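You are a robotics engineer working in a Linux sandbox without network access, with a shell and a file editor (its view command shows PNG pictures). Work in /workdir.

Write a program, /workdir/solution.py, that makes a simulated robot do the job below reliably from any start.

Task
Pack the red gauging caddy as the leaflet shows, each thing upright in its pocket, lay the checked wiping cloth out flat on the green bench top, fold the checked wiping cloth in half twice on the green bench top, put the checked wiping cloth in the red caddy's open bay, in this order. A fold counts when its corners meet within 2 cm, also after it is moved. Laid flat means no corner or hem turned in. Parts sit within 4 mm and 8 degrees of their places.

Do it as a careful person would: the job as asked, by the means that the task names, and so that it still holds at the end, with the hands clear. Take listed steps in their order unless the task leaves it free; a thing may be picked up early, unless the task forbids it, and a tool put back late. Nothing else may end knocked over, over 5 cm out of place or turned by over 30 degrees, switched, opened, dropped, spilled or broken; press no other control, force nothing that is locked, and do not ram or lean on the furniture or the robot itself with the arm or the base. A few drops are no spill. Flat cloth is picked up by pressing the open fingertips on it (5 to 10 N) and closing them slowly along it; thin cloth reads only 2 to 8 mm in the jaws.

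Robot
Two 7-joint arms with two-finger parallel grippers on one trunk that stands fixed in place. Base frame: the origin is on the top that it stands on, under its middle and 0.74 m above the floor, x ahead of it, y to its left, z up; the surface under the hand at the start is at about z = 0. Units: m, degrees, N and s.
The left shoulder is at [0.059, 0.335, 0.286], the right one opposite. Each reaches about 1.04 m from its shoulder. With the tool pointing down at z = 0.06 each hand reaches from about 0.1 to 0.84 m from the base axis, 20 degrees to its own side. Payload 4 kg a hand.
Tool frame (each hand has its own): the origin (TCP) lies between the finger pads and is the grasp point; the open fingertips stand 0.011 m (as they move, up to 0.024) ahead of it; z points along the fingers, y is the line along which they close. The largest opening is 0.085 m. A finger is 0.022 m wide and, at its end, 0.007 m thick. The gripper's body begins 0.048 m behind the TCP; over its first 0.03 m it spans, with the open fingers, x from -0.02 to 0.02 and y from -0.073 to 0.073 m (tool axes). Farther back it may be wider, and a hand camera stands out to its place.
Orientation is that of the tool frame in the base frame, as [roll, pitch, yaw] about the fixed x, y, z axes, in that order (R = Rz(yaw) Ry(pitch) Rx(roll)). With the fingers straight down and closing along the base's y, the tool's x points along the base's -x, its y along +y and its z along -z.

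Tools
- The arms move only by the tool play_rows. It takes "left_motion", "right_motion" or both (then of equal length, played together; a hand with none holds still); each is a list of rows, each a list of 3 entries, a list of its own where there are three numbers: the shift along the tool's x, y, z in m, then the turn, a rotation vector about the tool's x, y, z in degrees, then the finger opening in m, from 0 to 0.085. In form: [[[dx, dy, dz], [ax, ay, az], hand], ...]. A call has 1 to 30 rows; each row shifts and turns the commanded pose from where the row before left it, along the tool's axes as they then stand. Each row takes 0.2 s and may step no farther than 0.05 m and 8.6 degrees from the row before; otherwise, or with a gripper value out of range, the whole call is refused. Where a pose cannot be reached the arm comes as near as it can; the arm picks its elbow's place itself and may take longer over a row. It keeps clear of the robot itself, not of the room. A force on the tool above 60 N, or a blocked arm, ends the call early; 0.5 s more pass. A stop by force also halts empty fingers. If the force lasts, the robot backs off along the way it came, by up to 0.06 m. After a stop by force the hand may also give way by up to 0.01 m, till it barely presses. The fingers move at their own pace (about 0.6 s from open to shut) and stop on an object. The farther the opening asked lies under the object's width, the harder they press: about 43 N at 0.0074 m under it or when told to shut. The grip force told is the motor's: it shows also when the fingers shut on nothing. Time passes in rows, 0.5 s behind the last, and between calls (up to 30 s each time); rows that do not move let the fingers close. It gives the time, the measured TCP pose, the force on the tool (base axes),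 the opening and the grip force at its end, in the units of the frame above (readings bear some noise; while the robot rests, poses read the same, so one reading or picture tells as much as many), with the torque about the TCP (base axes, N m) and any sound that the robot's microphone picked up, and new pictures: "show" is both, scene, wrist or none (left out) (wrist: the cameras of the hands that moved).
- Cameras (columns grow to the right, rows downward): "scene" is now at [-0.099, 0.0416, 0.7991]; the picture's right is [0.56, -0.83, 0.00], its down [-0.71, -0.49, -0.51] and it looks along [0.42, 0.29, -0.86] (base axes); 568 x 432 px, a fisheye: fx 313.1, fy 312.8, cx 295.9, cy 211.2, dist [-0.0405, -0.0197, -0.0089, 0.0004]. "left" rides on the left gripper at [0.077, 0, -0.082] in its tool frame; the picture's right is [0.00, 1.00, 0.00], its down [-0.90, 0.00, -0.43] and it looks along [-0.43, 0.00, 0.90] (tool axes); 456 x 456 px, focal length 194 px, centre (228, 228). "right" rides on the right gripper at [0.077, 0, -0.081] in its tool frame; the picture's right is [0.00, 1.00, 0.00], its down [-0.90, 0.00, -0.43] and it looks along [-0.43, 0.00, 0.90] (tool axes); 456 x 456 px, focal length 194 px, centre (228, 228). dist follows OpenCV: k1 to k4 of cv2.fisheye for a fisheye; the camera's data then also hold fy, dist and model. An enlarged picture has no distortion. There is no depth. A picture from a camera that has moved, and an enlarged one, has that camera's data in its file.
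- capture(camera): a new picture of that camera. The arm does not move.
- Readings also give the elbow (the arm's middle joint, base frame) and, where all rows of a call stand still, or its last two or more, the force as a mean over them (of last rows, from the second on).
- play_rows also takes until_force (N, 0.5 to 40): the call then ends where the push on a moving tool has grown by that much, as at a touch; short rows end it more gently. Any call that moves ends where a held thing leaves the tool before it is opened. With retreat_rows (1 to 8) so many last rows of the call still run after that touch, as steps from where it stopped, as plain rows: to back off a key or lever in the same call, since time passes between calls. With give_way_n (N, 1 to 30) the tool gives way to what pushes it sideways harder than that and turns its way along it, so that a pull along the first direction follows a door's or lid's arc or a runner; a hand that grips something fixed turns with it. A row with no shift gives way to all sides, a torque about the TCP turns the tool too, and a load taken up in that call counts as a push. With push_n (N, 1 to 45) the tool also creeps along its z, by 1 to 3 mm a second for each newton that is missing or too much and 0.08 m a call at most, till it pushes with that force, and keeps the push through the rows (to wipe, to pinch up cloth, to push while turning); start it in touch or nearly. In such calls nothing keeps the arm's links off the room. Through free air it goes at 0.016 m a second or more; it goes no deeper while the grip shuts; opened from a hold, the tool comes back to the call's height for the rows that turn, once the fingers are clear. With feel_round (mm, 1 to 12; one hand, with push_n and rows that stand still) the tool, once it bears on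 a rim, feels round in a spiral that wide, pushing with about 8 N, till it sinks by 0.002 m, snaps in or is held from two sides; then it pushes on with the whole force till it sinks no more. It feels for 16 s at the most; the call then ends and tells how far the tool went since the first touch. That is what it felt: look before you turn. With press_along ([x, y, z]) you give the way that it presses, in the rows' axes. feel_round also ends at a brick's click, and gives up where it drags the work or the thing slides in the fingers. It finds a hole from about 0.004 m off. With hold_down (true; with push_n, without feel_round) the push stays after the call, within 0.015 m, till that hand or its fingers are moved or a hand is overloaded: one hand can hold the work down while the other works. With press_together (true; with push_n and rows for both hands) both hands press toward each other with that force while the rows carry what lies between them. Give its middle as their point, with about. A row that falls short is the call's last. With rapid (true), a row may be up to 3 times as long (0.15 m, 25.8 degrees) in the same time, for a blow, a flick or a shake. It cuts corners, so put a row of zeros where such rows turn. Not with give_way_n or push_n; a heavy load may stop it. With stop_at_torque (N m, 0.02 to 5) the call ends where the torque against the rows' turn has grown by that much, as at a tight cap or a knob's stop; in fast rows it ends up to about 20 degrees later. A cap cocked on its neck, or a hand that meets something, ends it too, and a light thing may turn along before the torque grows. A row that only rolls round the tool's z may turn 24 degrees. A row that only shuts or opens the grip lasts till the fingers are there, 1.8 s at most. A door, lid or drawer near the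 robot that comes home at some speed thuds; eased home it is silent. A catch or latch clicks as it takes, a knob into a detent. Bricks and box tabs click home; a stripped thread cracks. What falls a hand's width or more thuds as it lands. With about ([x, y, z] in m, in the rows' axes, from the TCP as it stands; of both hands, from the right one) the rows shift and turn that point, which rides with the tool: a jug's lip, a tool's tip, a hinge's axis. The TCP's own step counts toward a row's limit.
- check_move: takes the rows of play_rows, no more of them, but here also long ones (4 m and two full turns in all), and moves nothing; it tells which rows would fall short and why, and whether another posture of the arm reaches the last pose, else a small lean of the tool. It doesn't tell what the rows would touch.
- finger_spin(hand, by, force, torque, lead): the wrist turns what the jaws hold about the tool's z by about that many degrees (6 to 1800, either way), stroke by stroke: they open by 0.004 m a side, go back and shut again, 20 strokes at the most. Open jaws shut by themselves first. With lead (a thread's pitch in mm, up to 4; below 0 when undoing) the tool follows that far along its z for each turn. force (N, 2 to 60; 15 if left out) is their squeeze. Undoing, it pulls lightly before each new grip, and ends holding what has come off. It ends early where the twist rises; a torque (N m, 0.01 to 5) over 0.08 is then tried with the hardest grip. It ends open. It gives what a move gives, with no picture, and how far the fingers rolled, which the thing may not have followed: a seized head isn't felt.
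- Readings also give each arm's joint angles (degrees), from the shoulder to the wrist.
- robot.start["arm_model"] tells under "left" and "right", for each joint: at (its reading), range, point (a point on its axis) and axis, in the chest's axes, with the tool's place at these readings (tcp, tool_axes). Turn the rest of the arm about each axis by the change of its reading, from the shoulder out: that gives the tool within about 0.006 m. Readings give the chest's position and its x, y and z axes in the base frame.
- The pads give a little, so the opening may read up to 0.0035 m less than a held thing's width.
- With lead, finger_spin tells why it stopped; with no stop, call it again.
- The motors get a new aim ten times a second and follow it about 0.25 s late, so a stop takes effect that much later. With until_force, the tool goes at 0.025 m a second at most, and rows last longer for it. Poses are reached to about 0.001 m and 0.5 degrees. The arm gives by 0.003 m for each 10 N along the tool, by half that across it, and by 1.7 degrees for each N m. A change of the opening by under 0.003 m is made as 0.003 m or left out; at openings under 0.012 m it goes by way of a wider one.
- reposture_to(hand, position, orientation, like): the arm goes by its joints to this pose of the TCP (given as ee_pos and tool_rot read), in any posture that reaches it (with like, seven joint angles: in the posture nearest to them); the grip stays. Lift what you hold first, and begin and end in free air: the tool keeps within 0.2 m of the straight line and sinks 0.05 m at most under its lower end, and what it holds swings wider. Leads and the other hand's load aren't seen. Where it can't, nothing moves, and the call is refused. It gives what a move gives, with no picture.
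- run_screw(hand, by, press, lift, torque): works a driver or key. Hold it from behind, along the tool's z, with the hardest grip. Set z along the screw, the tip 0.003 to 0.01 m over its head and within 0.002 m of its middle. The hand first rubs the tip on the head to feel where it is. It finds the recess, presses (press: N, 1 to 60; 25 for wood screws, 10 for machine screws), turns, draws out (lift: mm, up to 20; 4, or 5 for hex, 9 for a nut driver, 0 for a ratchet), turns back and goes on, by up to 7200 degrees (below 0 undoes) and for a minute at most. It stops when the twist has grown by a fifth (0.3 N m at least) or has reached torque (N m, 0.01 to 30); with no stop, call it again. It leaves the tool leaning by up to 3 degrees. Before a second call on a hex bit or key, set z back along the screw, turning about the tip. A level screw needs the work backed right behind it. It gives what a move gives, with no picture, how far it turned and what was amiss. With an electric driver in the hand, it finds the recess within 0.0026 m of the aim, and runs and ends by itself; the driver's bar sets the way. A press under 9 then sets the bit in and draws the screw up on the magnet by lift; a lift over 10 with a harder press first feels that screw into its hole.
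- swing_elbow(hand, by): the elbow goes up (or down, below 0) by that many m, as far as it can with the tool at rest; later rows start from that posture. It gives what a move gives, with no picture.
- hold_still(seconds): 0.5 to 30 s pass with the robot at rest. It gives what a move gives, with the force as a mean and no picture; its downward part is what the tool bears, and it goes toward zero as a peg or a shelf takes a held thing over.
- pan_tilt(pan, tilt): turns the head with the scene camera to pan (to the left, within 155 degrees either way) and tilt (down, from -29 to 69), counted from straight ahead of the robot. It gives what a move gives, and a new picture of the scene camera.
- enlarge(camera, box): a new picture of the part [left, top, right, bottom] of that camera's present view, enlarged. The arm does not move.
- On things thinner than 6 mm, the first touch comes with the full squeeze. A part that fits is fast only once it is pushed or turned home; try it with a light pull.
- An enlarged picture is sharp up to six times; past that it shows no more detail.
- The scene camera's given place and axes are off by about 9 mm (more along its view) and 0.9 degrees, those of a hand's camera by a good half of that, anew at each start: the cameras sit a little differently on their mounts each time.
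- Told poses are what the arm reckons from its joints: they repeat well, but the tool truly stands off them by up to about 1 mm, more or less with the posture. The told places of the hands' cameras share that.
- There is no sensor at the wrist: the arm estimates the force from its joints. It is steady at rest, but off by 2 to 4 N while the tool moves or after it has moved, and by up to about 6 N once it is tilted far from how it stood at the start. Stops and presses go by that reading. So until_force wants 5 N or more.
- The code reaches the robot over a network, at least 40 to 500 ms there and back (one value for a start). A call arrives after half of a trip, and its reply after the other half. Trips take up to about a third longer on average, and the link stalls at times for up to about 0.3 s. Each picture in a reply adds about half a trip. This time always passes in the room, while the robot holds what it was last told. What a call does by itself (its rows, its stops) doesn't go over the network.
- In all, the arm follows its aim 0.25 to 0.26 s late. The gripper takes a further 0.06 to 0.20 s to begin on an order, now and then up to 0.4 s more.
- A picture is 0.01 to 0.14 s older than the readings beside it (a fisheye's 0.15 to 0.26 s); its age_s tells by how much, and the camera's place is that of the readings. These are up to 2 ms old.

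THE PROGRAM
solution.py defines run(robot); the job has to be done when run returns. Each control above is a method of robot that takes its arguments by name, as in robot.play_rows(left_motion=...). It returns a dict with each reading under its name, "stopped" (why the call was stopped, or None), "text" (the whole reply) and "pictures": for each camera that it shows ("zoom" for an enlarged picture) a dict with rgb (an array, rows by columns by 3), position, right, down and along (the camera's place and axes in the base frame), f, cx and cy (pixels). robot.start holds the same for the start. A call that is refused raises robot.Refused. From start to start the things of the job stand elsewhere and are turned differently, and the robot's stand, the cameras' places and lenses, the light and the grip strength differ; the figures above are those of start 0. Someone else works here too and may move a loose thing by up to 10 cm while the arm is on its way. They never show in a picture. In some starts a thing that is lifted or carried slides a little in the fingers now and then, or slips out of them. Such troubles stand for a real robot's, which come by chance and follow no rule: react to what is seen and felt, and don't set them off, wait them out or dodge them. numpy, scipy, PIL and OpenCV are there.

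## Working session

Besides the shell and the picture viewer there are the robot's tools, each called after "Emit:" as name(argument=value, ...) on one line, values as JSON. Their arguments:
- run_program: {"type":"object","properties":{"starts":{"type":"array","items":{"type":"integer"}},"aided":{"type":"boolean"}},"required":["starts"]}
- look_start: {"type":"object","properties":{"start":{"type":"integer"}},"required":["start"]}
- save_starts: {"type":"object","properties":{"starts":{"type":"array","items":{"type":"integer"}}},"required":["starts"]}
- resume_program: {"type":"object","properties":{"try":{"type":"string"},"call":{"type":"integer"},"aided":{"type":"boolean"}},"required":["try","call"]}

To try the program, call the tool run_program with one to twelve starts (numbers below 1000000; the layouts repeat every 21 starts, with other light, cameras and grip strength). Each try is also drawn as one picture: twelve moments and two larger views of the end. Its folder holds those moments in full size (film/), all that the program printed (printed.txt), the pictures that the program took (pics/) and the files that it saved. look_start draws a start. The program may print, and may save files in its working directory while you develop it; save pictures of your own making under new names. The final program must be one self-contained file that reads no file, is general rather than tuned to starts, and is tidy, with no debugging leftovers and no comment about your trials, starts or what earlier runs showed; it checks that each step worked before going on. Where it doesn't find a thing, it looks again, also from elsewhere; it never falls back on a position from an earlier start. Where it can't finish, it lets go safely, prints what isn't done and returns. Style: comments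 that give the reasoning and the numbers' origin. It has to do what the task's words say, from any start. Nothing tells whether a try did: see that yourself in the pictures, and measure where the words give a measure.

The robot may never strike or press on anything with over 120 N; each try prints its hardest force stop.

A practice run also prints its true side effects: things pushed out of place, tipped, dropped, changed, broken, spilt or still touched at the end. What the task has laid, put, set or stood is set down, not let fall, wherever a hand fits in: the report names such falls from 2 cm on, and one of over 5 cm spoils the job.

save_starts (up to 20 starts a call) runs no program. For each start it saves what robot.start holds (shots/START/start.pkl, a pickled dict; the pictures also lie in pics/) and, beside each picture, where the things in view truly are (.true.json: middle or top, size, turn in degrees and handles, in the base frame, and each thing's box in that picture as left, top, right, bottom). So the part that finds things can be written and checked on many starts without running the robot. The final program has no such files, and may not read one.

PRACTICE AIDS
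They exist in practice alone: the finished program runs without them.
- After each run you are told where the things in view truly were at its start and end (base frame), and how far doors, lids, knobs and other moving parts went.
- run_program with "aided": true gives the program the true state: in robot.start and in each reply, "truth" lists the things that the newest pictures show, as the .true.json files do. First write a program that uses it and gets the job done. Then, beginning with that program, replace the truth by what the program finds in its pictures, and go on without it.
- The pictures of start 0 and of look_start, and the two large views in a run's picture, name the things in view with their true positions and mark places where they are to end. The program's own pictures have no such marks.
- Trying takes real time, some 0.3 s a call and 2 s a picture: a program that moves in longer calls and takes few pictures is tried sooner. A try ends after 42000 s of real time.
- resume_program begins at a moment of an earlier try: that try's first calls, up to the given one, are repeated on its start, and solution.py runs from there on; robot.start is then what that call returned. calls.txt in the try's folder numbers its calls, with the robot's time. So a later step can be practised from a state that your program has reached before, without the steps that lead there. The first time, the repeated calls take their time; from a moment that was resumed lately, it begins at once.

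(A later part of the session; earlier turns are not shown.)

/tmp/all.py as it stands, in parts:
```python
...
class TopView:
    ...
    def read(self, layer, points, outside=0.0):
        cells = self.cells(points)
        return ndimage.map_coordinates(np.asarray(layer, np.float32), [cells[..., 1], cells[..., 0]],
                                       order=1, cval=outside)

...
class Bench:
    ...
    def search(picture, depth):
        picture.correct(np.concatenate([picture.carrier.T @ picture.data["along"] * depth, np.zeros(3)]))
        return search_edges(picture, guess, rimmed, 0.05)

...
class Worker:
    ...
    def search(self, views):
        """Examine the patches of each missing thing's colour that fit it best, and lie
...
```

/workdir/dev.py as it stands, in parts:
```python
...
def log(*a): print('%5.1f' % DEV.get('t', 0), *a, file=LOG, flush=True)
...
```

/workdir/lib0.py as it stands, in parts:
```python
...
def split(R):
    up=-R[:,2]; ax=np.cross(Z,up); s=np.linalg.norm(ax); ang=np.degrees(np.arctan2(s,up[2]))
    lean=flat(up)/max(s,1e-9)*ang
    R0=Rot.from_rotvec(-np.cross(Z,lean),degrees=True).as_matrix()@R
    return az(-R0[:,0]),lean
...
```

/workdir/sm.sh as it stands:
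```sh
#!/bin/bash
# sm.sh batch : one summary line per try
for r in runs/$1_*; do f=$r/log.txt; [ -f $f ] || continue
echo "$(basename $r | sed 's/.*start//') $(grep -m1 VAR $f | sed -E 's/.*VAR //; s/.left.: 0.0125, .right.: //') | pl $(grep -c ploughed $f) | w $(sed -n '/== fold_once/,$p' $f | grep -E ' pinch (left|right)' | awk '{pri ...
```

```bash
cd /workdir; cat src/p6.py
```

```text
# ---------------------------------------------------------------- folding and stowing

# The first fold: the pinches' way as pairs of how far they are across the bench
# and how high. The cloth hangs free from 0.155 on.
HANGING = ((-0.01, 0.04), (-0.06, 0.11), (-0.11, 0.155), (-0.135, 0.155))
# Laying it down, with a third figure for how far the hands have rolled over with it.
LAYING = ((-0.135, 0.143), (-0.085, 0.133), (-0.04, 0.11, 0.4), (0, 0.07, 0.8), (0.028, 0.033, 1), (0.04, 0.016, 1))
LEAVING = ((0.052, 0.036, 0.8), (0.04, 0.05))
# The pinched ridge stays standing; a pass of the open fingers lays it over.
BRUSHING = ((0.028, 0.009), (0.08, 0.009), (0.08, 0.06))
ROLL = {"left": 35, "right": 18}
HEM_INSET = {"left": 0.0125, "right": 0.021}
MID_SHIFT = {"left": -0.002, "right": -0.002}
# The second fold: the share of the way, the height, the tool's pitch, twist and roll, and a
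# shift toward the first crease. Pitch and twist make the gripped edge's long free end flop
# forward. The shift lands that end outside the crease, so it cannot tuck under, and the roll
# keeps the hems in the air until the shift is taken back.
PAGE_TURN = ((0.02, 0.016, 45, 2, 0, 0), (0.07, 0.03, 85, 15, 0, 0), (0.165, 0.045, 115, 25, 0, 0),
             (0.29, 0.075, 135, 25, 0, 0), (0.395, 0.105, 140, 25, 0, 0), (0.51, 0.122, 135, 25, 0, 0),
             (0.64, 0.12, 125, 12, 0, 0.011), (0.775, 0.1, 120, 0, 5, 0.032), (0.875, 0.075, 120, -4, 20, 0.04),
             (0.95, 0.05, 120, 0, 20, 0.019), (0.985, 0.03, 120, 0, 10, 0.003), (1, 0.018, 120, 0, 0, 0))
# Lifting the packet off the bench by an edge: its way inward, its height, and the tool's pitch.
HANG_RISE = ((0.002, 0.018, 45), (0.01, 0.038, 80), (0.028, 0.06, 90), (0.055, 0.087, 90), (0.09, 0.112, 90),
             (0.115, 0.16, 90), (0.1, 0.22, 90))
# Into the bay: how far the fingertips are toward its outer wall from its middle, and how high.
STOWING = ((0.174, 0.22), (0.164, 0.185), (0.104, 0.165), (0.044, 0.125), (-0.008, 0.07), (-0.052, 0.016))
PAGE_GRIP, STOW_GRIP = 0.05, 0.018
TWO_LAYERS = 0.0019  # the jaws read 0.0015 on one layer and 0.0023 or more on two


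class Folder(Spreader):
    """Folds the flat cloth twice and lays it in the bay."""

    def place_sheet(self, view):
        """Slide the flat cloth until the right hand reaches the middle of its near hem.
        The fingers lead by 0.07: a flat cloth that is turned on the spot rucks up."""
        bench, goal = self.room.bench, self.spot_at(0.073, 0.216)
        for _ in range(7):
            sheet = view.sheet()
            if not view.fills(sheet, SHEET):
                view = self.spread()
                continue
            turn = np.clip(sheet.yaw - bench.yaw, 3, 20) + bench.yaw - sheet.yaw
            shift = goal + towards(sheet.yaw + turn) * SIDE / 2 - sheet.at
            if abs(shift @ bench.u) < 0.008 and abs(shift @ bench.v) < 0.014 and abs(turn) < 5:
                return view, sheet
            lead = unit(shift) * 0.07
            self.slide(sheet.at + lead, left_of(lead), [(sheet.at + shift + yawed(turn) @ lead, 1.6 * turn)])
            view = self.see_cloth(sheet.at + shift)
        raise GiveUp("the cloth could not be laid flat within reach of both hands")

    def pinch_hem(self, hand, sheet, sides, rot):
        """Pinch up the middle of the far hem (left hand) or the near one (right), and
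        give that place, or None. The hand's camera finds it by the checks, to 0.001."""
        rig, end = self.rig, 1 if hand == "left" else -1
        middle = Place(sheet.world([end * SIDE / 2, 0, 0.002]), sheet.yaw)
        checks = patch((-0.004 * end, -0.055 * end), (-CHECK, CHECK), 0, 20)
        for _ in range(2):
            self.travel(hand, fingers_at(middle.at, rot) - rot[:, 2] * 0.12, rot, OPEN)
            view = TopView(rig.look_closely(hand, rig.look(hand), middle.world(checks * 1.3)), middle.at, 0.1, 0.0005)
            better, agreement = match_checks(view, middle, checks, sides)
            middle = better if agreement > 0.5 else middle
            point = flat(middle.world([-end * HEM_INSET[hand], MID_SHIFT[hand], 0]))
            if 0.0017 < self.pinch(hand, point, rot, 0.038) < 0.006:
                return point
            self.undo_pinch(hand)
        return None

    def undo_pinch(self, hand):
        """Opening while they press, the fingertips draw the ridge flat again."""
        rot = self.rig.pose(hand)[1]
        self.rig.jaws(hand, np.arange(0.012, 0.05, 0.009), push_n=6, press_along=(rot.T @ -UP).tolist())
        self.rig.move(hand, [(self.rig.pose(hand)[0] + UP * 0.05, None, None)], step=0.015)

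    def hem_attitudes(self, yaw, lean):
        """Both hands lean toward the robot, to reach; their cameras are on the far side."""
        return [attitude(yaw + 180, -towards(yaw) * angle) for angle in (18, lean)]

    def pinch_hems(self, view):
        """Both hands' pinches: their places, and how far the right hand leans."""
        for _ in range(3):
            view, sheet = self.place_sheet(view)
            near = sheet.world([0.016 - SIDE / 2, 0, 0])
            lean = next((angle for angle in range(38, 48) for rot in self.hem_attitudes(sheet.yaw, angle)[1:]
                         if in_reach("right", fingers_at(near, rot), rot)), 48)
            left_rot, right_rot = self.hem_attitudes(sheet.yaw, lean)
            sides = view.blue_sides(sheet)
            far = self.pinch_hem("left", sheet, sides, left_rot)
            if far is not None:
                near = self.pinch_hem("right", sheet, sides, right_rot)
                if near is not None:
                    return far, near, lean
                self.undo_pinch("left")
                self.park("right")
            view = self.see_cloth(sheet.at)
        raise GiveUp("the cloth could not be pinched for its first fold")

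    def fold_once(self, view):
        """Pinch the middles of two opposite hems, lift until the halves hang side by
        side, and lay them down sideways. They then match by their own weight."""
        rig, bench = self.rig, self.room.bench
        far, near, lean = self.pinch_hems(view)
        span, yaw = length(far - near) - 0.002, bearing(far - near)
        spot, spot_yaw = self.spot_at(0.085, 0.225), bench.yaw + 10

        def go(stations, step, opening, shares=itertools.repeat(1)):
            ways = {hand: [] for hand in HANDS}
            for (across, height, *rolled), share in zip(stations, shares):
                point = near + (spot - near) * share + towards(spot_yaw + 90) * across + UP * height
                heading = yaw + (spot_yaw - yaw) * share
                rots = self.hem_attitudes(heading, lean + (44 - lean) * share + 3 * sum(rolled))
                for hand, rot, out in zip(HANDS, rots, (span, 0)):
                    rot = tilted(towards(heading + 90) * ROLL[hand] * sum(rolled)) @ rot
                    ways[hand].append((fingers_at(point + towards(heading) * out, rot), rot, opening))
            rig.play(rig.rows(ways, step, 8))

        go(HANGING, 0.02, 0.0, shares=(0, 0.5, 1, 1))
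        go(LAYING, 0.012, 0.0)
        go(LAYING[-1:] * 4, 0.02, 0.04)
        go(LEAVING, 0.015, 0.04)
        go(BRUSHING, 0.012, 0.04)
        self.park("right")
        return self.see_cloth(Place(spot, spot_yaw).world([0.14, -0.035, 0])), spot_yaw

    def iron(self, view, yaw):
        """Wipe out a wave in the strip, with the fingertips astride it. It would keep
        the upper layer short, and out of the jaws for the second fold."""
        for lane in (-0.05, 0.05, 0):
            strip = view.rectangle(STRIP, yaw + np.arange(-15, 16, 3))
            if not view.is_wavy(strip):
                break
            self.smooth(strip.world([0.07, lane, 0]), towards(strip.yaw), OPEN, first=0.04)
            view = self.see_cloth(strip.at)
        return view

    def slide_to_edge(self, view, size, yaw, goal):
        """Slide and turn the folded cloth, which lies at about that yaw, to a place
        at the bench's edge. It turns while it is still 0.05 inside."""
        bench = self.room.bench
        for _ in range(5):
            place = view.rectangle(size, yaw + np.arange(-15, 16, 3))
            if not view.fills(place, size):
                raise GiveUp("the cloth's fold is not neat")
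            turn, shift = wrap(goal.yaw - place.yaw), goal.at - place.at
            # Every slide shifts the layers a little, so the limits are wide.
            if abs(turn) < 8 and -0.005 < shift @ bench.v < 0.004 and abs(shift @ bench.u) < 0.02:
                return place
            legs = [(goal.at, turn)]
            if abs(turn) > 20:
                # The packet swings on by 2 degrees as it goes over the edge.
                turn -= 2 * (size == PACKET)
                legs = [(goal.at - bench.v * 0.05 + bench.u * 0.025 * (size == STRIP), turn), (goal.at, turn)]
            self.slide(place.at, towards(place.yaw), legs)
            view, yaw = self.see_cloth(goal.at), goal.yaw
        raise GiveUp("the cloth could not be slid to the bench's edge")

    def on_edge(self, point, inward):
        """Where the fingertips belong on a line across the bench's edge: so far
        outside that the lower finger, 0.022 wide, just misses the bench."""
        bench = self.room.bench
        clear = bench.edge + 0.0005 + 0.011 * abs(inward @ bench.u)
        return point + inward * (clear - point @ bench.v) / (inward @ bench.v)

    def grip_overhang(self, point, inward, pitch, opening):
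        """Take all layers by their faces where they jut over the bench's edge, with the
        tool nearly level. Gives the tool's heading, or None if it holds one layer or none."""
        rig, heading = self.rig, heading_across(point, inward)
        rot = attitude(heading, inward * (pitch - 90))
        grip = fingers_at(point, rot)
        outside = grip - inward * 0.035
        self.travel("left", outside + UP * 0.1, rot, opening)
        rig.move("left", [(outside + UP * height, rot, None) for height in (0.05, 0, -0.004)])
        rig.move("left", [(grip - UP * 0.004, rot, None)], step=0.02)
        rig.move("left", [(grip - UP * 0.002, rot, 0.04), (grip, rot, 0.02)] + [(grip, rot, 0.0)] * 4)
        if TWO_LAYERS < rig.width("left") < 0.015:
            return heading
        rig.move("left", [(grip, rot, opening)] * 3 + [(outside, rot, None), (outside + UP * 0.1, rot, None)], step=0.02)
        return None

    def fold_again(self, view, yaw):
        """Slide the strip's far end over the bench's edge, take it there, and turn it
        like a page until its corners lie on those of the other end."""
        rig, bench = self.rig, self.room.bench
        # 0.025 of overhang stands out stiffly; from 0.03 on it droops. The lower
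        # layer juts out 0.007 farther than the upper one.
        goal = Place(self.spot_at(0.179, SIDE / 2 - 0.018), bench.yaw + 90)
        for _ in range(3):
            strip = self.slide_to_edge(self.iron(view, yaw), STRIP, yaw, goal)
            inward, spine = -towards(strip.yaw), towards(strip.yaw + 90)
            lying = strip.world([0.005 - SIDE / 2, 0.004 - STRIP[1] / 2 + PAGE_GRIP, 0])
            start = self.on_edge(lying, inward)
            heading = self.grip_overhang(start + UP * 0.002, inward, 15, 0.06)
            if heading is not None:
                break
            view, yaw = self.see_cloth(goal.at), goal.yaw
        else:
            raise GiveUp("the cloth could not be gripped for its second fold")
        # The jaws hold what lies beyond their tips, and that much they stop short.
        end = lying - spine * 0.003 - inward * (SIDE - length(start - lying) + 0.001)
        way = []
        for share, height, pitch, twist, roll, aside in PAGE_TURN:
            rot = tilted(spine * roll) @ attitude(heading + twist, inward * (pitch - 90))
            way.append((fingers_at(start + (end - start) * share + spine * aside + UP * height, rot), rot, None))
        rig.move("left", way, step=0.015)
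        point, rot = rig.pose("left")
        back = point - rot[:, 2] * 0.045
        rig.move("left", [(point, rot, 0.038)] * 3 + [(back, rot, None), (back + UP * 0.04, rot, None)], step=0.015)
        return self.see_cloth(strip.world([-SIDE / 4, 0, 0])), strip.yaw

    def stow(self, view, yaw):
        """Take the packet by its four long hems, so that its layers cannot shift, let
        it hang, and draw it in over the bay's outer wall, which keeps it flat."""
        rig, bench, caddy = self.rig, self.room.bench, self.room.caddy
        goal = Place(self.spot_at(0.154, PACKET[0] / 2 - 0.023), bench.yaw + 180)
        for _ in range(3):
            packet = self.slide_to_edge(view, PACKET, yaw, goal)
            inward = towards(packet.yaw + 90)
            start = self.on_edge(packet.world([-STOW_GRIP, 0, 0]), inward)
            heading = self.grip_overhang(start + UP * 0.004, inward, 12, 0.065)
            if heading is not None:
                break
            view, yaw = self.see_cloth(goal.at), goal.yaw
        else:
            raise GiveUp("the folded cloth could not be gripped")
        way = []
        for gone, height, pitch in HANG_RISE:
            rot = attitude(heading, inward * (pitch - 90))
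            way.append((fingers_at(start + inward * gone + UP * height, rot), rot, None))
        rig.move("left", way, step=0.015)
        heading += wrap(caddy.yaw + 180 - packet.yaw)
        bay, outward = caddy.world(BAY_MIDDLE), towards(caddy.yaw + 90)
        tips = [bay + bench.u * STOW_GRIP + outward * out + UP * height for out, height in STOWING]
        rots = [attitude(heading, lean_to_reach("left", tip + UP * fingertip(0))) for tip in tips]
        way = [(fingers_at(tip, rot), rot, None) for tip, rot in zip(tips, rots)]
        rig.move("left", [(way[0][0] + bench.u * 0.11 - outward * 0.03, rots[0], None)] + way[:2], step=0.025)
        rig.move("left", way[2:], step=0.013)
        # As the jaws open the hand gives way, so that the inner finger stays put.
        point, rot = rig.pose("left")
        free = point + UP * 0.003 + outward * 0.016
        rig.move("left", [(point + outward * 0.007, rot, 0.018)] + [(free, rot, 0.036)] * 3
                 + [(free + UP * 0.08, rot, None)], step=0.012)

    def is_stowed(self):
        """Whether cloth covers a packet's worth of the bay's red floor, and none of its rim."""
        rig, caddy = self.rig, self.room.caddy
        bay = caddy.world(BAY_MIDDLE)
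        self.travel("left", *self.viewpoint("left", bay, 0.33), OPEN)
        view = TopView(rig.look_closely("left", rig.look("left"), bay + rings((0.15, 0))), bay, 0.2, 0.001, 0.015)
        cloth = view.seen & (view.warm < 0.12) & (view.green > -0.08) & (view.green < 0.065) & (view.light > -0.8)
        # Where red blends into green there is a thin grey line, which is no cloth.
        cloth = view.opened(cloth, 0.008)
        floor = caddy.world(BAY_MIDDLE + patch((-0.095, 0.095), (-0.095, 0.095), 0.015, 40))
        rim = caddy.world(BAY_MIDDLE + np.vstack([patch((-0.1, 0.1), (0.1, 0.1), CADDY_SIZE[2], 20)]
                                                 + [patch((x, x), (-0.08, 0.1), CADDY_SIZE[2], 20) for x in (-0.1, 0.1)]))
        return view.read(cloth, floor).mean() * 0.19 ** 2 > 0.8 * (SIDE / 2) ** 2 and view.read(cloth, rim).mean() < 0.2
```

```bash
cd /workdir; ls runs/060_start194 | grep -E '^p2(6[89]|7[89]|8[67]|9[0-9])|^p30'; ls runs/060_start193 | grep -E '^p2(4[12]|5[01]|59|60|6[78]|7[56])'; cat src/p5.py | sed -n 1,125p
```

```text
p268_left.png
p269_leftZ.png
p278_left.png
p279_leftZ.png
p286_left.png
p287_leftZ.png
p297_left.png
p298_leftZ.png
p241_left.png
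p242_leftZ.png
p250_right.png
p251_rightZ.png
p259_left.png
p260_leftZ.png
p267_left.png
p268_leftZ.png
p275_left.png
p276_leftZ.png


# ---------------------------------------------------------------- laying the cloth flat

def fingers_at(point, rot, opening=0.0):
    """The TCP that puts the fingertips at a point, their lower edge at its height.
    They are 0.022 wide."""
    return point - rot[:, 2] * fingertip(opening) + UP * 0.011 * abs(rot[2, 0])


def heading_across(point, line, wish=180):
    """The left hand's heading with the jaws closing along a line; of the two,
    the one whose last joint stands nearer to `wish`."""
    return min((bearing(line) - 90, bearing(line) + 90), key=lambda h: abs(wrist_turn("left", point, h) - wish))


ONE_RIDGE = (0.0012, 0.0045)  # what the jaws read on one pinched-up layer


class Spreader(Worker):
    """Finds the cloth and lays it flat, with the left hand: the right one reaches
    only the cloth's nearest hem."""

    turned = None  # the large flap that was laid back last

    def spot_at(self, beyond, inside, height=0.0):
        """A point that far beyond the caddy and that far inside the bench's free edge."""
        bench = self.room.bench
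        return bench.at(self.room.caddy.at @ bench.u + CADDY_SIZE[0] / 2 + beyond, bench.edge - inside, height)

    def look_down(self, centre, turn=0):
        """A view from 0.4 above. The picture's short way lies along the bench, and
        its free part's middle is 0.043 beside the camera's aim."""
        rig, heading = self.rig, self.room.bench.yaw + 195 + turn
        turn = wrist_turn("left", centre, heading)
        self.travel("left", *self.viewpoint("left", centre + towards(heading) * 0.043, 0.4, turn), OPEN)
        return ClothView(rig.look_closely("left", rig.look("left"), centre + rings((0.24, 0))), centre, self.room)

    def see_cloth(self, centre):
        """A view with the cloth in its middle. Where it is not near the expected
        place, the hand turns, and then searches the bench's free side."""
        places = [centre, centre] + [self.spot_at(beyond, 0.2) for beyond in (0.2, 0.4, -0.45)]
        for centre, turn in zip(places, (0, -40, 0, 0, 0)):
            view = self.look_down(centre, turn)
            if view.area and length(view.middle - centre) > 0.05:
                view = self.look_down(view.middle)
            if len(view.outline) > 200:
                self.room.bench.note_edge(view.bench_edge())
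                return view
        raise GiveUp("the cloth was not found")

    def land(self, hand, point, rot, opening):
        """Set the open fingertips down on the cloth until they bear with 5 N."""
        if not self.travel(hand, fingers_at(flat(point) + UP * 0.05, rot, opening), rot, opening):
            raise GiveUp("the cloth is out of the %s hand's reach" % hand)
        self.rig.move(hand, [(fingers_at(flat(point) + UP * 0.009, rot, opening), rot, None)])
        self.rig.move(hand, [(fingers_at(flat(point) - UP * 0.006, rot, opening), rot, None)], until_force=5.0)

    def pinch(self, hand, point, rot, opening):
        """Press the fingertips on the cloth and shut them slowly; gives what they read."""
        self.land(hand, point, rot, opening)
        self.rig.jaws(hand, [opening, *np.arange(opening, 0.011, -0.009), 0], push_n=6,
                      press_along=(rot.T @ -UP).tolist())
        return self.rig.width(hand)

    def unpinch(self, hand):
        """Cloth clings to jaws that open by less than 0.035."""
        self.rig.jaws(hand, [0.04] * 3)
        self.rig.move(hand, [(self.rig.pose(hand)[0] + UP * 0.05, None, None)], step=0.015)

    def slide(self, point, line, legs, opening=OPEN):
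        """Press both fingertips on the cloth, along a line, and take it through
        legs of a place and a turn. It clings to the pads more than to the bench."""
        heading = heading_across(point, line, 180 - legs[-1][1] / 2)
        self.land("left", point, attitude(heading), opening)
        height = self.rig.pose("left")[0][2]
        self.rig.move("left", [(flat(place) + UP * height, attitude(heading + turn), None) for place, turn in legs],
                      step=0.01, turn=5, push_n=7)
        self.rig.rise("left", height + 0.055)

    def smooth(self, point, outward, opening, lean=0.0, first=0.012):
        """One fingertip pins the cloth while the other wipes outward as the jaws open;
        a lean puts the load on the first. The hand turns round if its camera needs room."""
        rig = self.rig
        heading = heading_across(point, outward, wrist_turn("left", point, heading_and_lean(rig.pose("left")[1])[0]))
        rots = np.array([attitude(heading + turn, -outward * lean) for turn in (0, 180)])
        gaps = self.room.clearance([point + outward * opening / 2 + UP * 0.02] * 2, rots, hand_balls(opening), floor=0.0)
        rot = rots[np.minimum(gaps, 0.008).argmax()]
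        self.land("left", point + outward * first / 2, rot, first)
        level = rig.pose("left")[0][2] - fingertip(first)
        way = [(flat(point) + outward * width / 2 + UP * (level + fingertip(width)), rot, width)
               for width in np.linspace(first, opening, 9)[1:]]
        rig.move("left", way + way[-1:], push_n=5)
        rig.rise("left", way[-1][0][2] + 0.04)

    def turn_back(self, flap, attempt):
        """Pinch a large flap up by its tip and lay it back where it belongs. So near
        the tip, with one finger just off its long hem, the layer under it stays."""
        rig = self.rig
        along, across, opening = ((0.012, 0.014, 0.032), (0.012, 0.012, 0.03), (0.014, 0.016, 0.036))[attempt % 3]
        (long, short), (home_long, home_short) = flap.hems, flap.home_hems
        point = flap.tip + long * along + short * across
        turn = wrap(bearing(home_long) - bearing(long))
        heading = heading_across(point, short, 180 - turn / 2)
        self.pinch("left", point, attitude(heading), opening)
        rig.move("left", [(point + UP * 0.06 + unit(flap.home - flap.tip) * 0.012 + long * 0.005, None, None)], step=0.02)
        if not ONE_RIDGE[0] < rig.width("left") < ONE_RIDGE[1]:
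            rig.move("left", [(point + UP * 0.03, None, None)], step=0.02)
            return self.unpinch("left")
        # A low arc, with the long hem a little slack, that ends 0.03 too far across
        # it: a taut or upright hem would stay turned in as a narrow strip.
        goal = flap.home + home_long * (along + 0.006) + home_short * (across + opening / 2 - 0.03)
        # The camera ends on the leaflet's side, and the hand leans away from it if need be.
        leans = np.outer(np.arange(0, 16, 3), towards(heading + turn))
        gaps = self.room.clearance([goal + UP * 0.032] * len(leans), np.array([attitude(heading + turn, lean) for lean in leans]),
                                   hand_balls(0.04), floor=0.0)
        lean, way = leans[np.minimum(gaps, 0.004).argmax()], []
        for share in np.linspace(0.2, 1, 9):
            gone = (1 - np.cos(np.pi * share)) / 2
            height = 0.325 * length(flap.home - point) * abs(np.sin(np.pi * share)) ** 0.8 + 0.002 + 0.006 * gone
            rot = attitude(heading + turn * share, lean * gone)
            way.append((fingers_at(point + (goal - point) * gone + UP * height, rot), rot, None))
        rig.move("left", way, step=0.02)
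        self.unpinch("left")
        self.smooth(goal + home_short * 0.04, -home_short, 0.07)
```

```bash
cd /workdir; cat > mont.py <<'E'
import sys
from PIL import Image, ImageDraw
fs=sys.argv[3:]; n=int(sys.argv[1]); S=int(sys.argv[2])
W=Image.new('RGB',(S*n,S*((len(fs)+n-1)//n)))
for i,f in enumerate(fs):
    im=Image.open(f).convert('RGB').resize((S,S)); ImageDraw.Draw(im).text((3,3),f[-26:],fill=(255,255,0)); W.paste(im,(S*(i%n),S*(i//n)))
W.save('/tmp/a.png')
E
r=runs/060_start194; q=runs/060_start193; python mont.py 4 330 $r/p269_leftZ.png $r/p279_leftZ.png $r/p287_leftZ.png $r/p298_leftZ.png $q/p242_leftZ.png $q/p251_rightZ.png $q/p260_leftZ.png $q/p276_leftZ.png
```

```text
(no output)
```

View /tmp/a.png

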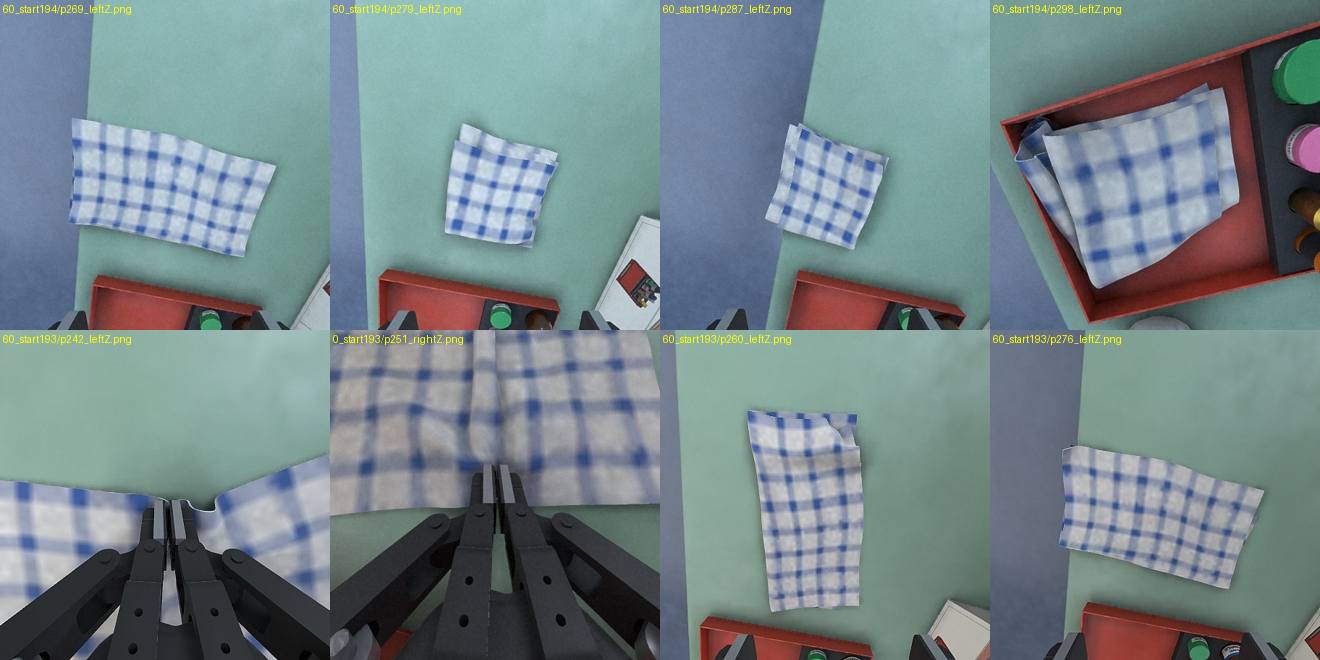

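```bash
cd /workdir; cat > t49.py <<'E'
import glob,re,sys
for f in sorted(sum((glob.glob('runs/%s_*/log.txt'%b) for b in sys.argv[1:]),[])):
    s=open(f).read()
    if '== stow' not in s: continue
    s=s[s.index('== stow'):]; L=s.split('\n')
    for i,l in enumerate(L):
        if 'overhang' in l:
            w=re.search(r'w ([\d.]+)',l).group(1); g=L[i+1]; c=[list(map(int,x.split(','))) for x in re.findall(r'-?\d+,-?\d+,-?\d+',g)][-4:]
            end=re.findall(r'CL END (\S* \S*)',s)
            print(f[5:8]+f[14:17],'w',w,'over',[p[1]-289 for p in c],'z',[p[2] for p in c],'|',re.search(r'SPREAD \d+|$',g).group(0),'>',end[0] if end else None)
E
python t49.py 056 058 060; ls runs | sed 's/_.*//' | uniq -c | tail -14 | tr '\n' ' '; ./sm.sh 056; ./sm.sh 058 | cut -c1-4,60-
```

```text
056153 w 4.5 over [9, 14, 21, 16] z [7, 0, -1, 4] | SPREAD 20 > SPREAD 18
056154 w 4.0 over [4, 11, 20, 8] z [7, 0, 3, 6] | SPREAD 20 > SPREAD 14
056155 w 4.0 over [5, 9, 14, 12] z [11, 1, 6, 7] | SPREAD 12 > SPREAD 13
056156 w 3.8 over [6, 9, 18, 12] z [21, 1, 3, 5] | SPREAD 24 > SPREAD 14
056157 w 4.5 over [9, 12, 19, 14] z [17, 0, 1, 4] | SPREAD 21 > SPREAD 13
056158 w 4.1 over [7, 8, 14, 9] z [9, 0, 1, 4] | SPREAD 15 > SPREAD 15
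056159 w 3.9 over [7, 9, 16, 10] z [9, 1, 3, 5] | SPREAD 14 > SPREAD 14
056160 w 4.0 over [13, 9, 19, 12] z [13, 1, 3, 5] | SPREAD 13 > SPREAD 14
056161 w 4.0 over [8, 12, 19, 14] z [13, 0, 2, 4] | SPREAD 19 > SPREAD 13
056162 w 4.0 over [7, 12, 19, 12] z [9, 1, 5, 6] | SPREAD 14 > SPREAD 14
056163 w 4.3 over [9, 12, 18, 14] z [11, 1, 4, 6] | SPREAD 15 > SPREAD 11
058164 w 4.0 over [10, 12, 20, 14] z [9, 1, 3, 4] | SPREAD 12 > SPREAD 16
058165 w 4.4 over [11, 11, 20, 14] z [10, 1, 3, 4] | SPREAD 12 > SPREAD 16
058166 w 3.9 over [9, 12, 17, 11] z [9, 1, 5, 6] | SPREAD 10 > SPREAD 12
058167 w 4.1 over [14, 9, 19, 14] z [17, 1, 5, 6] | SPREAD 17 > SPREAD 17
058168 w 4.1 over [9, 15, 24, 12] z [11, 1, 5, 5] | SPREAD 16 > SPREAD 15
058169 w 4.0 over [12, 12, 20, 19] z [7, 1, 2, 4] | SPREAD 13 > SPREAD 19
058170 w 3.9 over [18, 15, 23, 19] z [7, -1, 3, 5] | SPREAD 12 > SPREAD 16
058172 w 3.9 over [8, 12, 18, 11] z [9, 1, 3, 4] | SPREAD 12 > SPREAD 15
058173 w 3.9 over [10, 9, 18, 16] z [19, 1, 4, 5] | SPREAD 18 > SPREAD 18
058174 w 3.8 over [5, 7, 17, 9] z [10, 1, 2, 4] | SPREAD 15 > SPREAD 16
058175 w 4.4 over [11, 10, 17, 16] z [17, 1, 3, 4] | SPREAD 16 > SPREAD 16
058176 w 4.1 over [3, 9, 16, 11] z [16, 1, 4, 6] | SPREAD 19 > SPREAD 16
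060189 w 4.6 over [10, 10, 19, 10] z [9, 1, 4, 4] | SPREAD 11 > SPREAD 13
060190 w 4.1 over [4, 12, 18, 9] z [13, 1, 8, 8] | SPREAD 17 > SPREAD 16
060191 w 3.9 over [10, 12, 16, 14] z [16, -1, 6, 7] | SPREAD 17 > SPREAD 14
060192 w 4.3 over [9, 14, 21, 9] z [9, 0, 5, 5] | SPREAD 13 > SPREAD 12
060194 w 3.6 over [-2, 9, 17, 4] z [10, 1, 4, 4] | SPREAD 20 >  552,221,18
060195 w 4.4 over [11, 12, 19, 11] z [9, 1, 2, 4] | SPREAD 13 > SPREAD 14
060196 w 3.2 over [5, 12, 18, 7] z [6, 1, 4, 4] | SPREAD 16 > SPREAD 15
060197 w 4.0 over [13, 9, 19, 8] z [7, 1, 2, 4] | SPREAD 12 > SPREAD 17
060198 w 4.0 over [11, 14, 20, 13] z [12, -1, 0, 3] | SPREAD 16 > SPREAD 12
060199 w 4.0 over [6, 9, 18, 11] z [21, 1, 3, 5] | SPREAD 24 > SPREAD 15
060200 w 4.6 over [9, 13, 20, 12] z [7, 1, 3, 4] | SPREAD 13 > SPREAD 14
      1 047       1 048       1 049       1 050      10 051       1 052       1 053       1 054       1 055      12 056       1 057      12 058      12 059      12 060 152  | pl 0 | w | M1  | | GIVEUP the dip tape is not in its pocket 
153  | pl 0 | w l4.0 r2.4 | M1 -8,-9 -2,-8 | 19 20 20 18 | stowed True 
154  | pl 0 | w l4.0 r2.8 | M1 -4,-10 2,-6 | 18 19 14 | stowed True 
155  | pl 0 | w l3.6 r4.4 | M1 -5,-6 -2,-10 | 11 12 13 | stowed True 
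156  | pl 0 | w l2.4 r2.4 | M1 -5,-8 -0,-5 | 13 13 14 | stowed True 
157  | pl 0 | w l2.9 r2.6 | M1 -5,-8 -1,-6 | 12 12 13 | stowed True 
158  | pl 0 | w l3.5 r2.9 | M1 -6,-7 -4,-6 | 13 14 15 | stowed False GIVEUP the folded cloth does not lie flat in the bay 
159  | pl 0 | w l3.7 r2.3 | M1 -4,-6 -2,-6 | 13 13 14 | stowed True 
160  | pl 0 | w l3.6 r3.6 | M1 -2,-10 -0,-1 | 12 12 14 | stowed True 
161  | pl 0 | w l2.5 r2.8 | M1 -5,-7 2,-5 | 15 17 13 | stowed True 
162  | pl 0 | w l2.5 r2.5 | M1 -4,-8 0,-6 | 14 15 14 | stowed True 
163  | pl 0 | w l3.6 r3.6 | M1 -3,-7 -0,-5 | 13 14 11 | stowed True 
164 towed True 
165 towed True 
166 d True 
167 towed True 
168 towed True 
169 stowed True 
170 owed True 
172 owed True 
173 owed True 
174 towed True 
175 towed True 
176 owed True 
```

```bash
cd /workdir; cat mkres.py res.py t30.py; python t30.py 056 058 060 | tail -8
```

```text
# mkres.py RUN -> res.py : state of a try, for resuming in the cloth phase
from off import *
import re,sys
run=sys.argv[1]; L=open(f'runs/{run}/log.txt').read(); D=recs(run)
mount={c:[d['mount'] for d in D if d['camera']==c][-1] for c in ('left','right','scene')}
card={c:bench_tones(cv2.imread(f'runs/{run}/pics/000_{c}.png')[:,:,::-1]).tolist() for c in mount}
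edge,byaw=map(float,(re.findall(r'edge ([\d.]+) byaw ([\d.]+)',L) or [(289,45)])[-1]); R=room(D)
import pickle; S=pickle.load(open('shots/900/start.pkl','rb')); MODEL=json.loads(json.dumps({k:S[k] for k in ('arm_model','chest position')},default=lambda x:np.array(x).tolist()))
open('res.py','w').write(f'''
def resumed(robot):
    rig = DEV['rig'] = Rig.__new__(Rig); rig.robot = Spy(robot); rig.last = robot.start; rig.metered = {{'left', 'scene'}}
    rig.asked = {{h: min(OPEN, round(rig.width(h), 3)) if rig.width(h) > .006 else 0.0 for h in HANDS}}
    rig.mount = {{c: np.array(m) for c, m in {mount}.items()}}; rig.card = {{c: np.array(m) for c, m in {card}.items()}}
    rig.robot.start = dict(robot.start, **{MODEL})
    w = DEV['worker'] = Job(rig); DEV['tag'] = 'fold_again'
    w.room = Room(Bench({byaw}, -.24, 1.24, -.42, {edge/1000}, ({edge/1000},) * 5), Place(np.array([.269, .375, 0]), 45), Place(np.array({R.leaflet.at.tolist()}), {R.leaflet.yaw}))
    return rig, w
at = lambda u, v, z=0: np.array([u, v, z]) @ BM
SH = []
def snap(view, tag):
    im = cv2.resize(np.ascontiguousarray(view.rgb[100:-100, 100:-100, ::-1]).astype(np.uint8), (330, 330)); cv2.putText(im, str(tag), (3, 14), 0, .5, (0, 0, 255), 1); SH.append(im)
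    cv2.imwrite('strip.png', np.hstack((SH + [SH[0] * 0] * 4)[:4]))
''')

def resumed(robot):
    rig = DEV['rig'] = Rig.__new__(Rig); rig.robot = Spy(robot); rig.last = robot.start; rig.metered = {'left', 'scene'}
    rig.asked = {h: min(OPEN, round(rig.width(h), 3)) if rig.width(h) > .006 else 0.0 for h in HANDS}
    rig.mount = {c: np.array(m) for c, m in {'left': [-0.00154198287745001, -0.003514897806081616, -0.00040850989000332954, -0.005321494972359599, -0.00028882893520424383, 0.0012035434821534563], 'right': [-0.006126712292450591, 0.004078449294039824, -0.000863046825628218, -0.00829474183125753, -0.007863002016704382, -0.003680036191969877], 'scene': [0.0032585462717720343, -0.0005355621075711818, -0.005429437957398247, 0.002002503641211201, 0.009424825142479994, 0.0023715967460730424]}.items()}; rig.card = {c: np.array(m) for c, m in {'left': [5.167525291442871, -0.022338390350341797, 0.14460134506225586], 'right': [5.210141658782959, -0.06958389282226562, 0.13305139541625977], 'scene': [5.14981746673584, -0.01912248134613037, 0.13395452499389648]}.items()}
    rig.robot.start = dict(robot.start, **{'arm_model': {'left': {'at': [-6.49, 23.19, 34.16, 80.98, -12.87, 79.76, -139.34], 'range': [[-175.0, 175.0], [-126.0, 126.0], [-175.0, 175.0], [2.0, 145.0], [-175.0, 175.0], [-117.0, 117.0], [-175.0, 175.0]], 'point': [[0.06, 0.33, -0.1283], [0.0594, 0.3353, 0.0], [0.141, 0.351, 0.1934], [0.2271, 0.3555, 0.3854], [0.3863, 0.4846, 0.347], [0.4654, 0.5526, 0.3282], [0.4653, 0.5527, 0.1607]], 'axis': [[0.0, 0.0, -1.0], [-0.113, 0.9936, 0.0], [0.3912, 0.0445, 0.9192], [-0.6063, 0.7639, 0.221], [0.7451, 0.6428, -0.1776], [-0.653, 0.7574, 0.0019], [-0.0011, 0.0016, -1.0]], 'slides': [False, False, False, False, False, False, False], 'tcp': [0.4651, 0.553, 0.0187], 'tool_axes':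 [[-1.0, -0.0018, 0.0011], [-0.0018, 1.0, 0.0016], [-0.0011, 0.0016, -1.0]]}, 'right': {'at': [48.77, 23.36, 0.49, 76.96, -0.18, 79.66, 131.8], 'range': [[-175.0, 175.0], [-126.0, 126.0], [-175.0, 175.0], [2.0, 145.0], [-175.0, 175.0], [-117.0, 117.0], [-175.0, 175.0]], 'point': [[0.06, -0.33, -0.1283], [0.064, -0.3335, 0.0], [0.1238, -0.275, 0.1932], [0.174, -0.208, 0.3863], [0.3057, -0.0507, 0.3489], [0.3749, 0.0272, 0.3299], [0.3749, 0.0273, 0.1624]], 'axis': [[0.0, 0.0, 1.0], [-0.7521, 0.659, 0.0], [-0.2614, -0.2983, -0.918], [-0.7469, 0.6649, -0.0034], [-0.6546, -0.7344, 0.1792], [-0.7465, 0.6654, -0.0003], [-0.0004, 0.0, 1.0]], 'slides': [False, False, False, False, False, False, False], 'tcp': [0.3749, 0.0273, 0.0204], 'tool_axes': [[-1.0, -0.0015, -0.0004], [-0.0015, 1.0, 0.0], [0.0004, 0.0, -1.0]]}}, 'chest position': [-0.0001, 0.0, 0.2858]})
    w = DEV['worker'] = Job(rig); DEV['tag'] = 'fold_again'
    w.room = Room(Bench(45.0, -.24, 1.24, -.42, 0.289, (0.289,) * 5), Place(np.array([.269, .375, 0]), 45), Place(np.array([0.581, 0.189, 0.0]), 45.0))
    return rig, w
at = lambda u, v, z=0: np.array([u, v, z]) @ BM
SH = []
def snap(view, tag):
    im = cv2.resize(np.ascontiguousarray(view.rgb[100:-100, 100:-100, ::-1]).astype(np.uint8), (330, 330)); cv2.putText(im, str(tag), (3, 14), 0, .5, (0, 0, 255), 1); SH.append(im)
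    cv2.imwrite('strip.png', np.hstack((SH + [SH[0] * 0] * 4)[:4]))
# per try: corner offsets (a,b) relative to the mean at F2, edge, bay
import re,glob,numpy as np,sys
np.set_printoptions(precision=0,suppress=True,linewidth=200)
def cs(l): return np.array([[int(k) for k in m] for m in re.findall(r'(-?\d+),(-?\d+),(-?\d+)',l)[-4:]],float)
R=[]
for run in sorted(sum((glob.glob('runs/%s_*'%b) for b in sys.argv[1:]),[])):
    try: L=open(run+'/log.txt').read()
    except: continue
    if 'CL END' not in L: continue
    ls=[l for l in L.split('\n') if 'CL seen SPREAD' in l or 'CL END' in l]
    if len(ls)<3: continue
    out=[];cc=[]
    for l,ax in ((ls[0],[[0,-1],[1,0]]),(ls[-2],[[1,0],[0,1]]),(ls[-1],[[1,0],[0,-1]])):
        c=cs(l); z=c[:,2].copy(); c-=c.mean(0); c[:,:2]=c[:,:2]@np.array(ax).T; cc.append(c)
        D=np.linalg.norm(c[:,None]-c[None],axis=2).max()
        out.append('b%s'%' '.join('%3.0f'%k for k in c[:,1])+' z%s'%' '.join('%2.0f'%k for k in z)+' =%2.0f'%D)
    if D<32: print(run[6:].replace('start',''),len(ls),' | '.join(out)); R.append(cc)
R=np.array(R); np.set_printoptions(precision=1)
for n,d in (('edge-F2',R[:,1]-R[:,0]),('bay-edge',R[:,2]-R[:,1])): print(n,'a',d[:,:,0].mean(0),d[:,:,0].std(0),'b',d[:,:,1].mean(0),d[:,:,1].std(0))
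np.save('/tmp/R.npy',R)
60_195 3 b -3  -2   6  -2 z 7  1  4  5 =11 | b -1  -2   6  -2 z 6  0  2  4 =11 | b  2  -7   6  -1 z 5 11  6  5 =14
60_196 3 b -6   2   8  -2 z 6  1  4  4 =16 | b -6   2   8  -2 z 6  1  4  4 =17 | b -4  -5   6   2 z 5 11  7  7 =15
60_197 3 b  1  -4   8  -4 z 5  1  4  5 =13 | b  1  -4   7  -4 z 5  1  3  5 =12 | b  6 -10   6  -2 z 5 10  6  5 =17
60_198 3 b -3  -1   5  -1 z 8  1  2  4 =10 | b -3  -1   4  -1 z 9 -1 -2  3 =14 | b  2  -7   5   1 z 5 12 13  7 =12
60_199 3 b -4  -2   7  -1 z 7  1  4  5 =13 | b -4  -2   6  -2 z 7  1  3  5 =13 | b  0  -7   6   1 z 5 11  8  6 =15
60_200 3 b -6  -0   8  -2 z 6  1  3  5 =14 | b -4  -0   6  -2 z 6  0  3  5 =13 | b -0  -5   6  -0 z 5 11  7  6 =14
edge-F2 a [-0.8  0.2  0.6  0. ] [0.6 0.4 0.5 0.5] b [ 0.5 -0.  -0.5  0. ] [0.5 0.5 0.4 0.4]
bay-edge a [-1.4  1.4 -0.2  0.1] [0.9 0.7 0.8 0.7] b [ 3.7 -5.4 -0.7  2.5] [0.9 1.1 1.  1.1]
```

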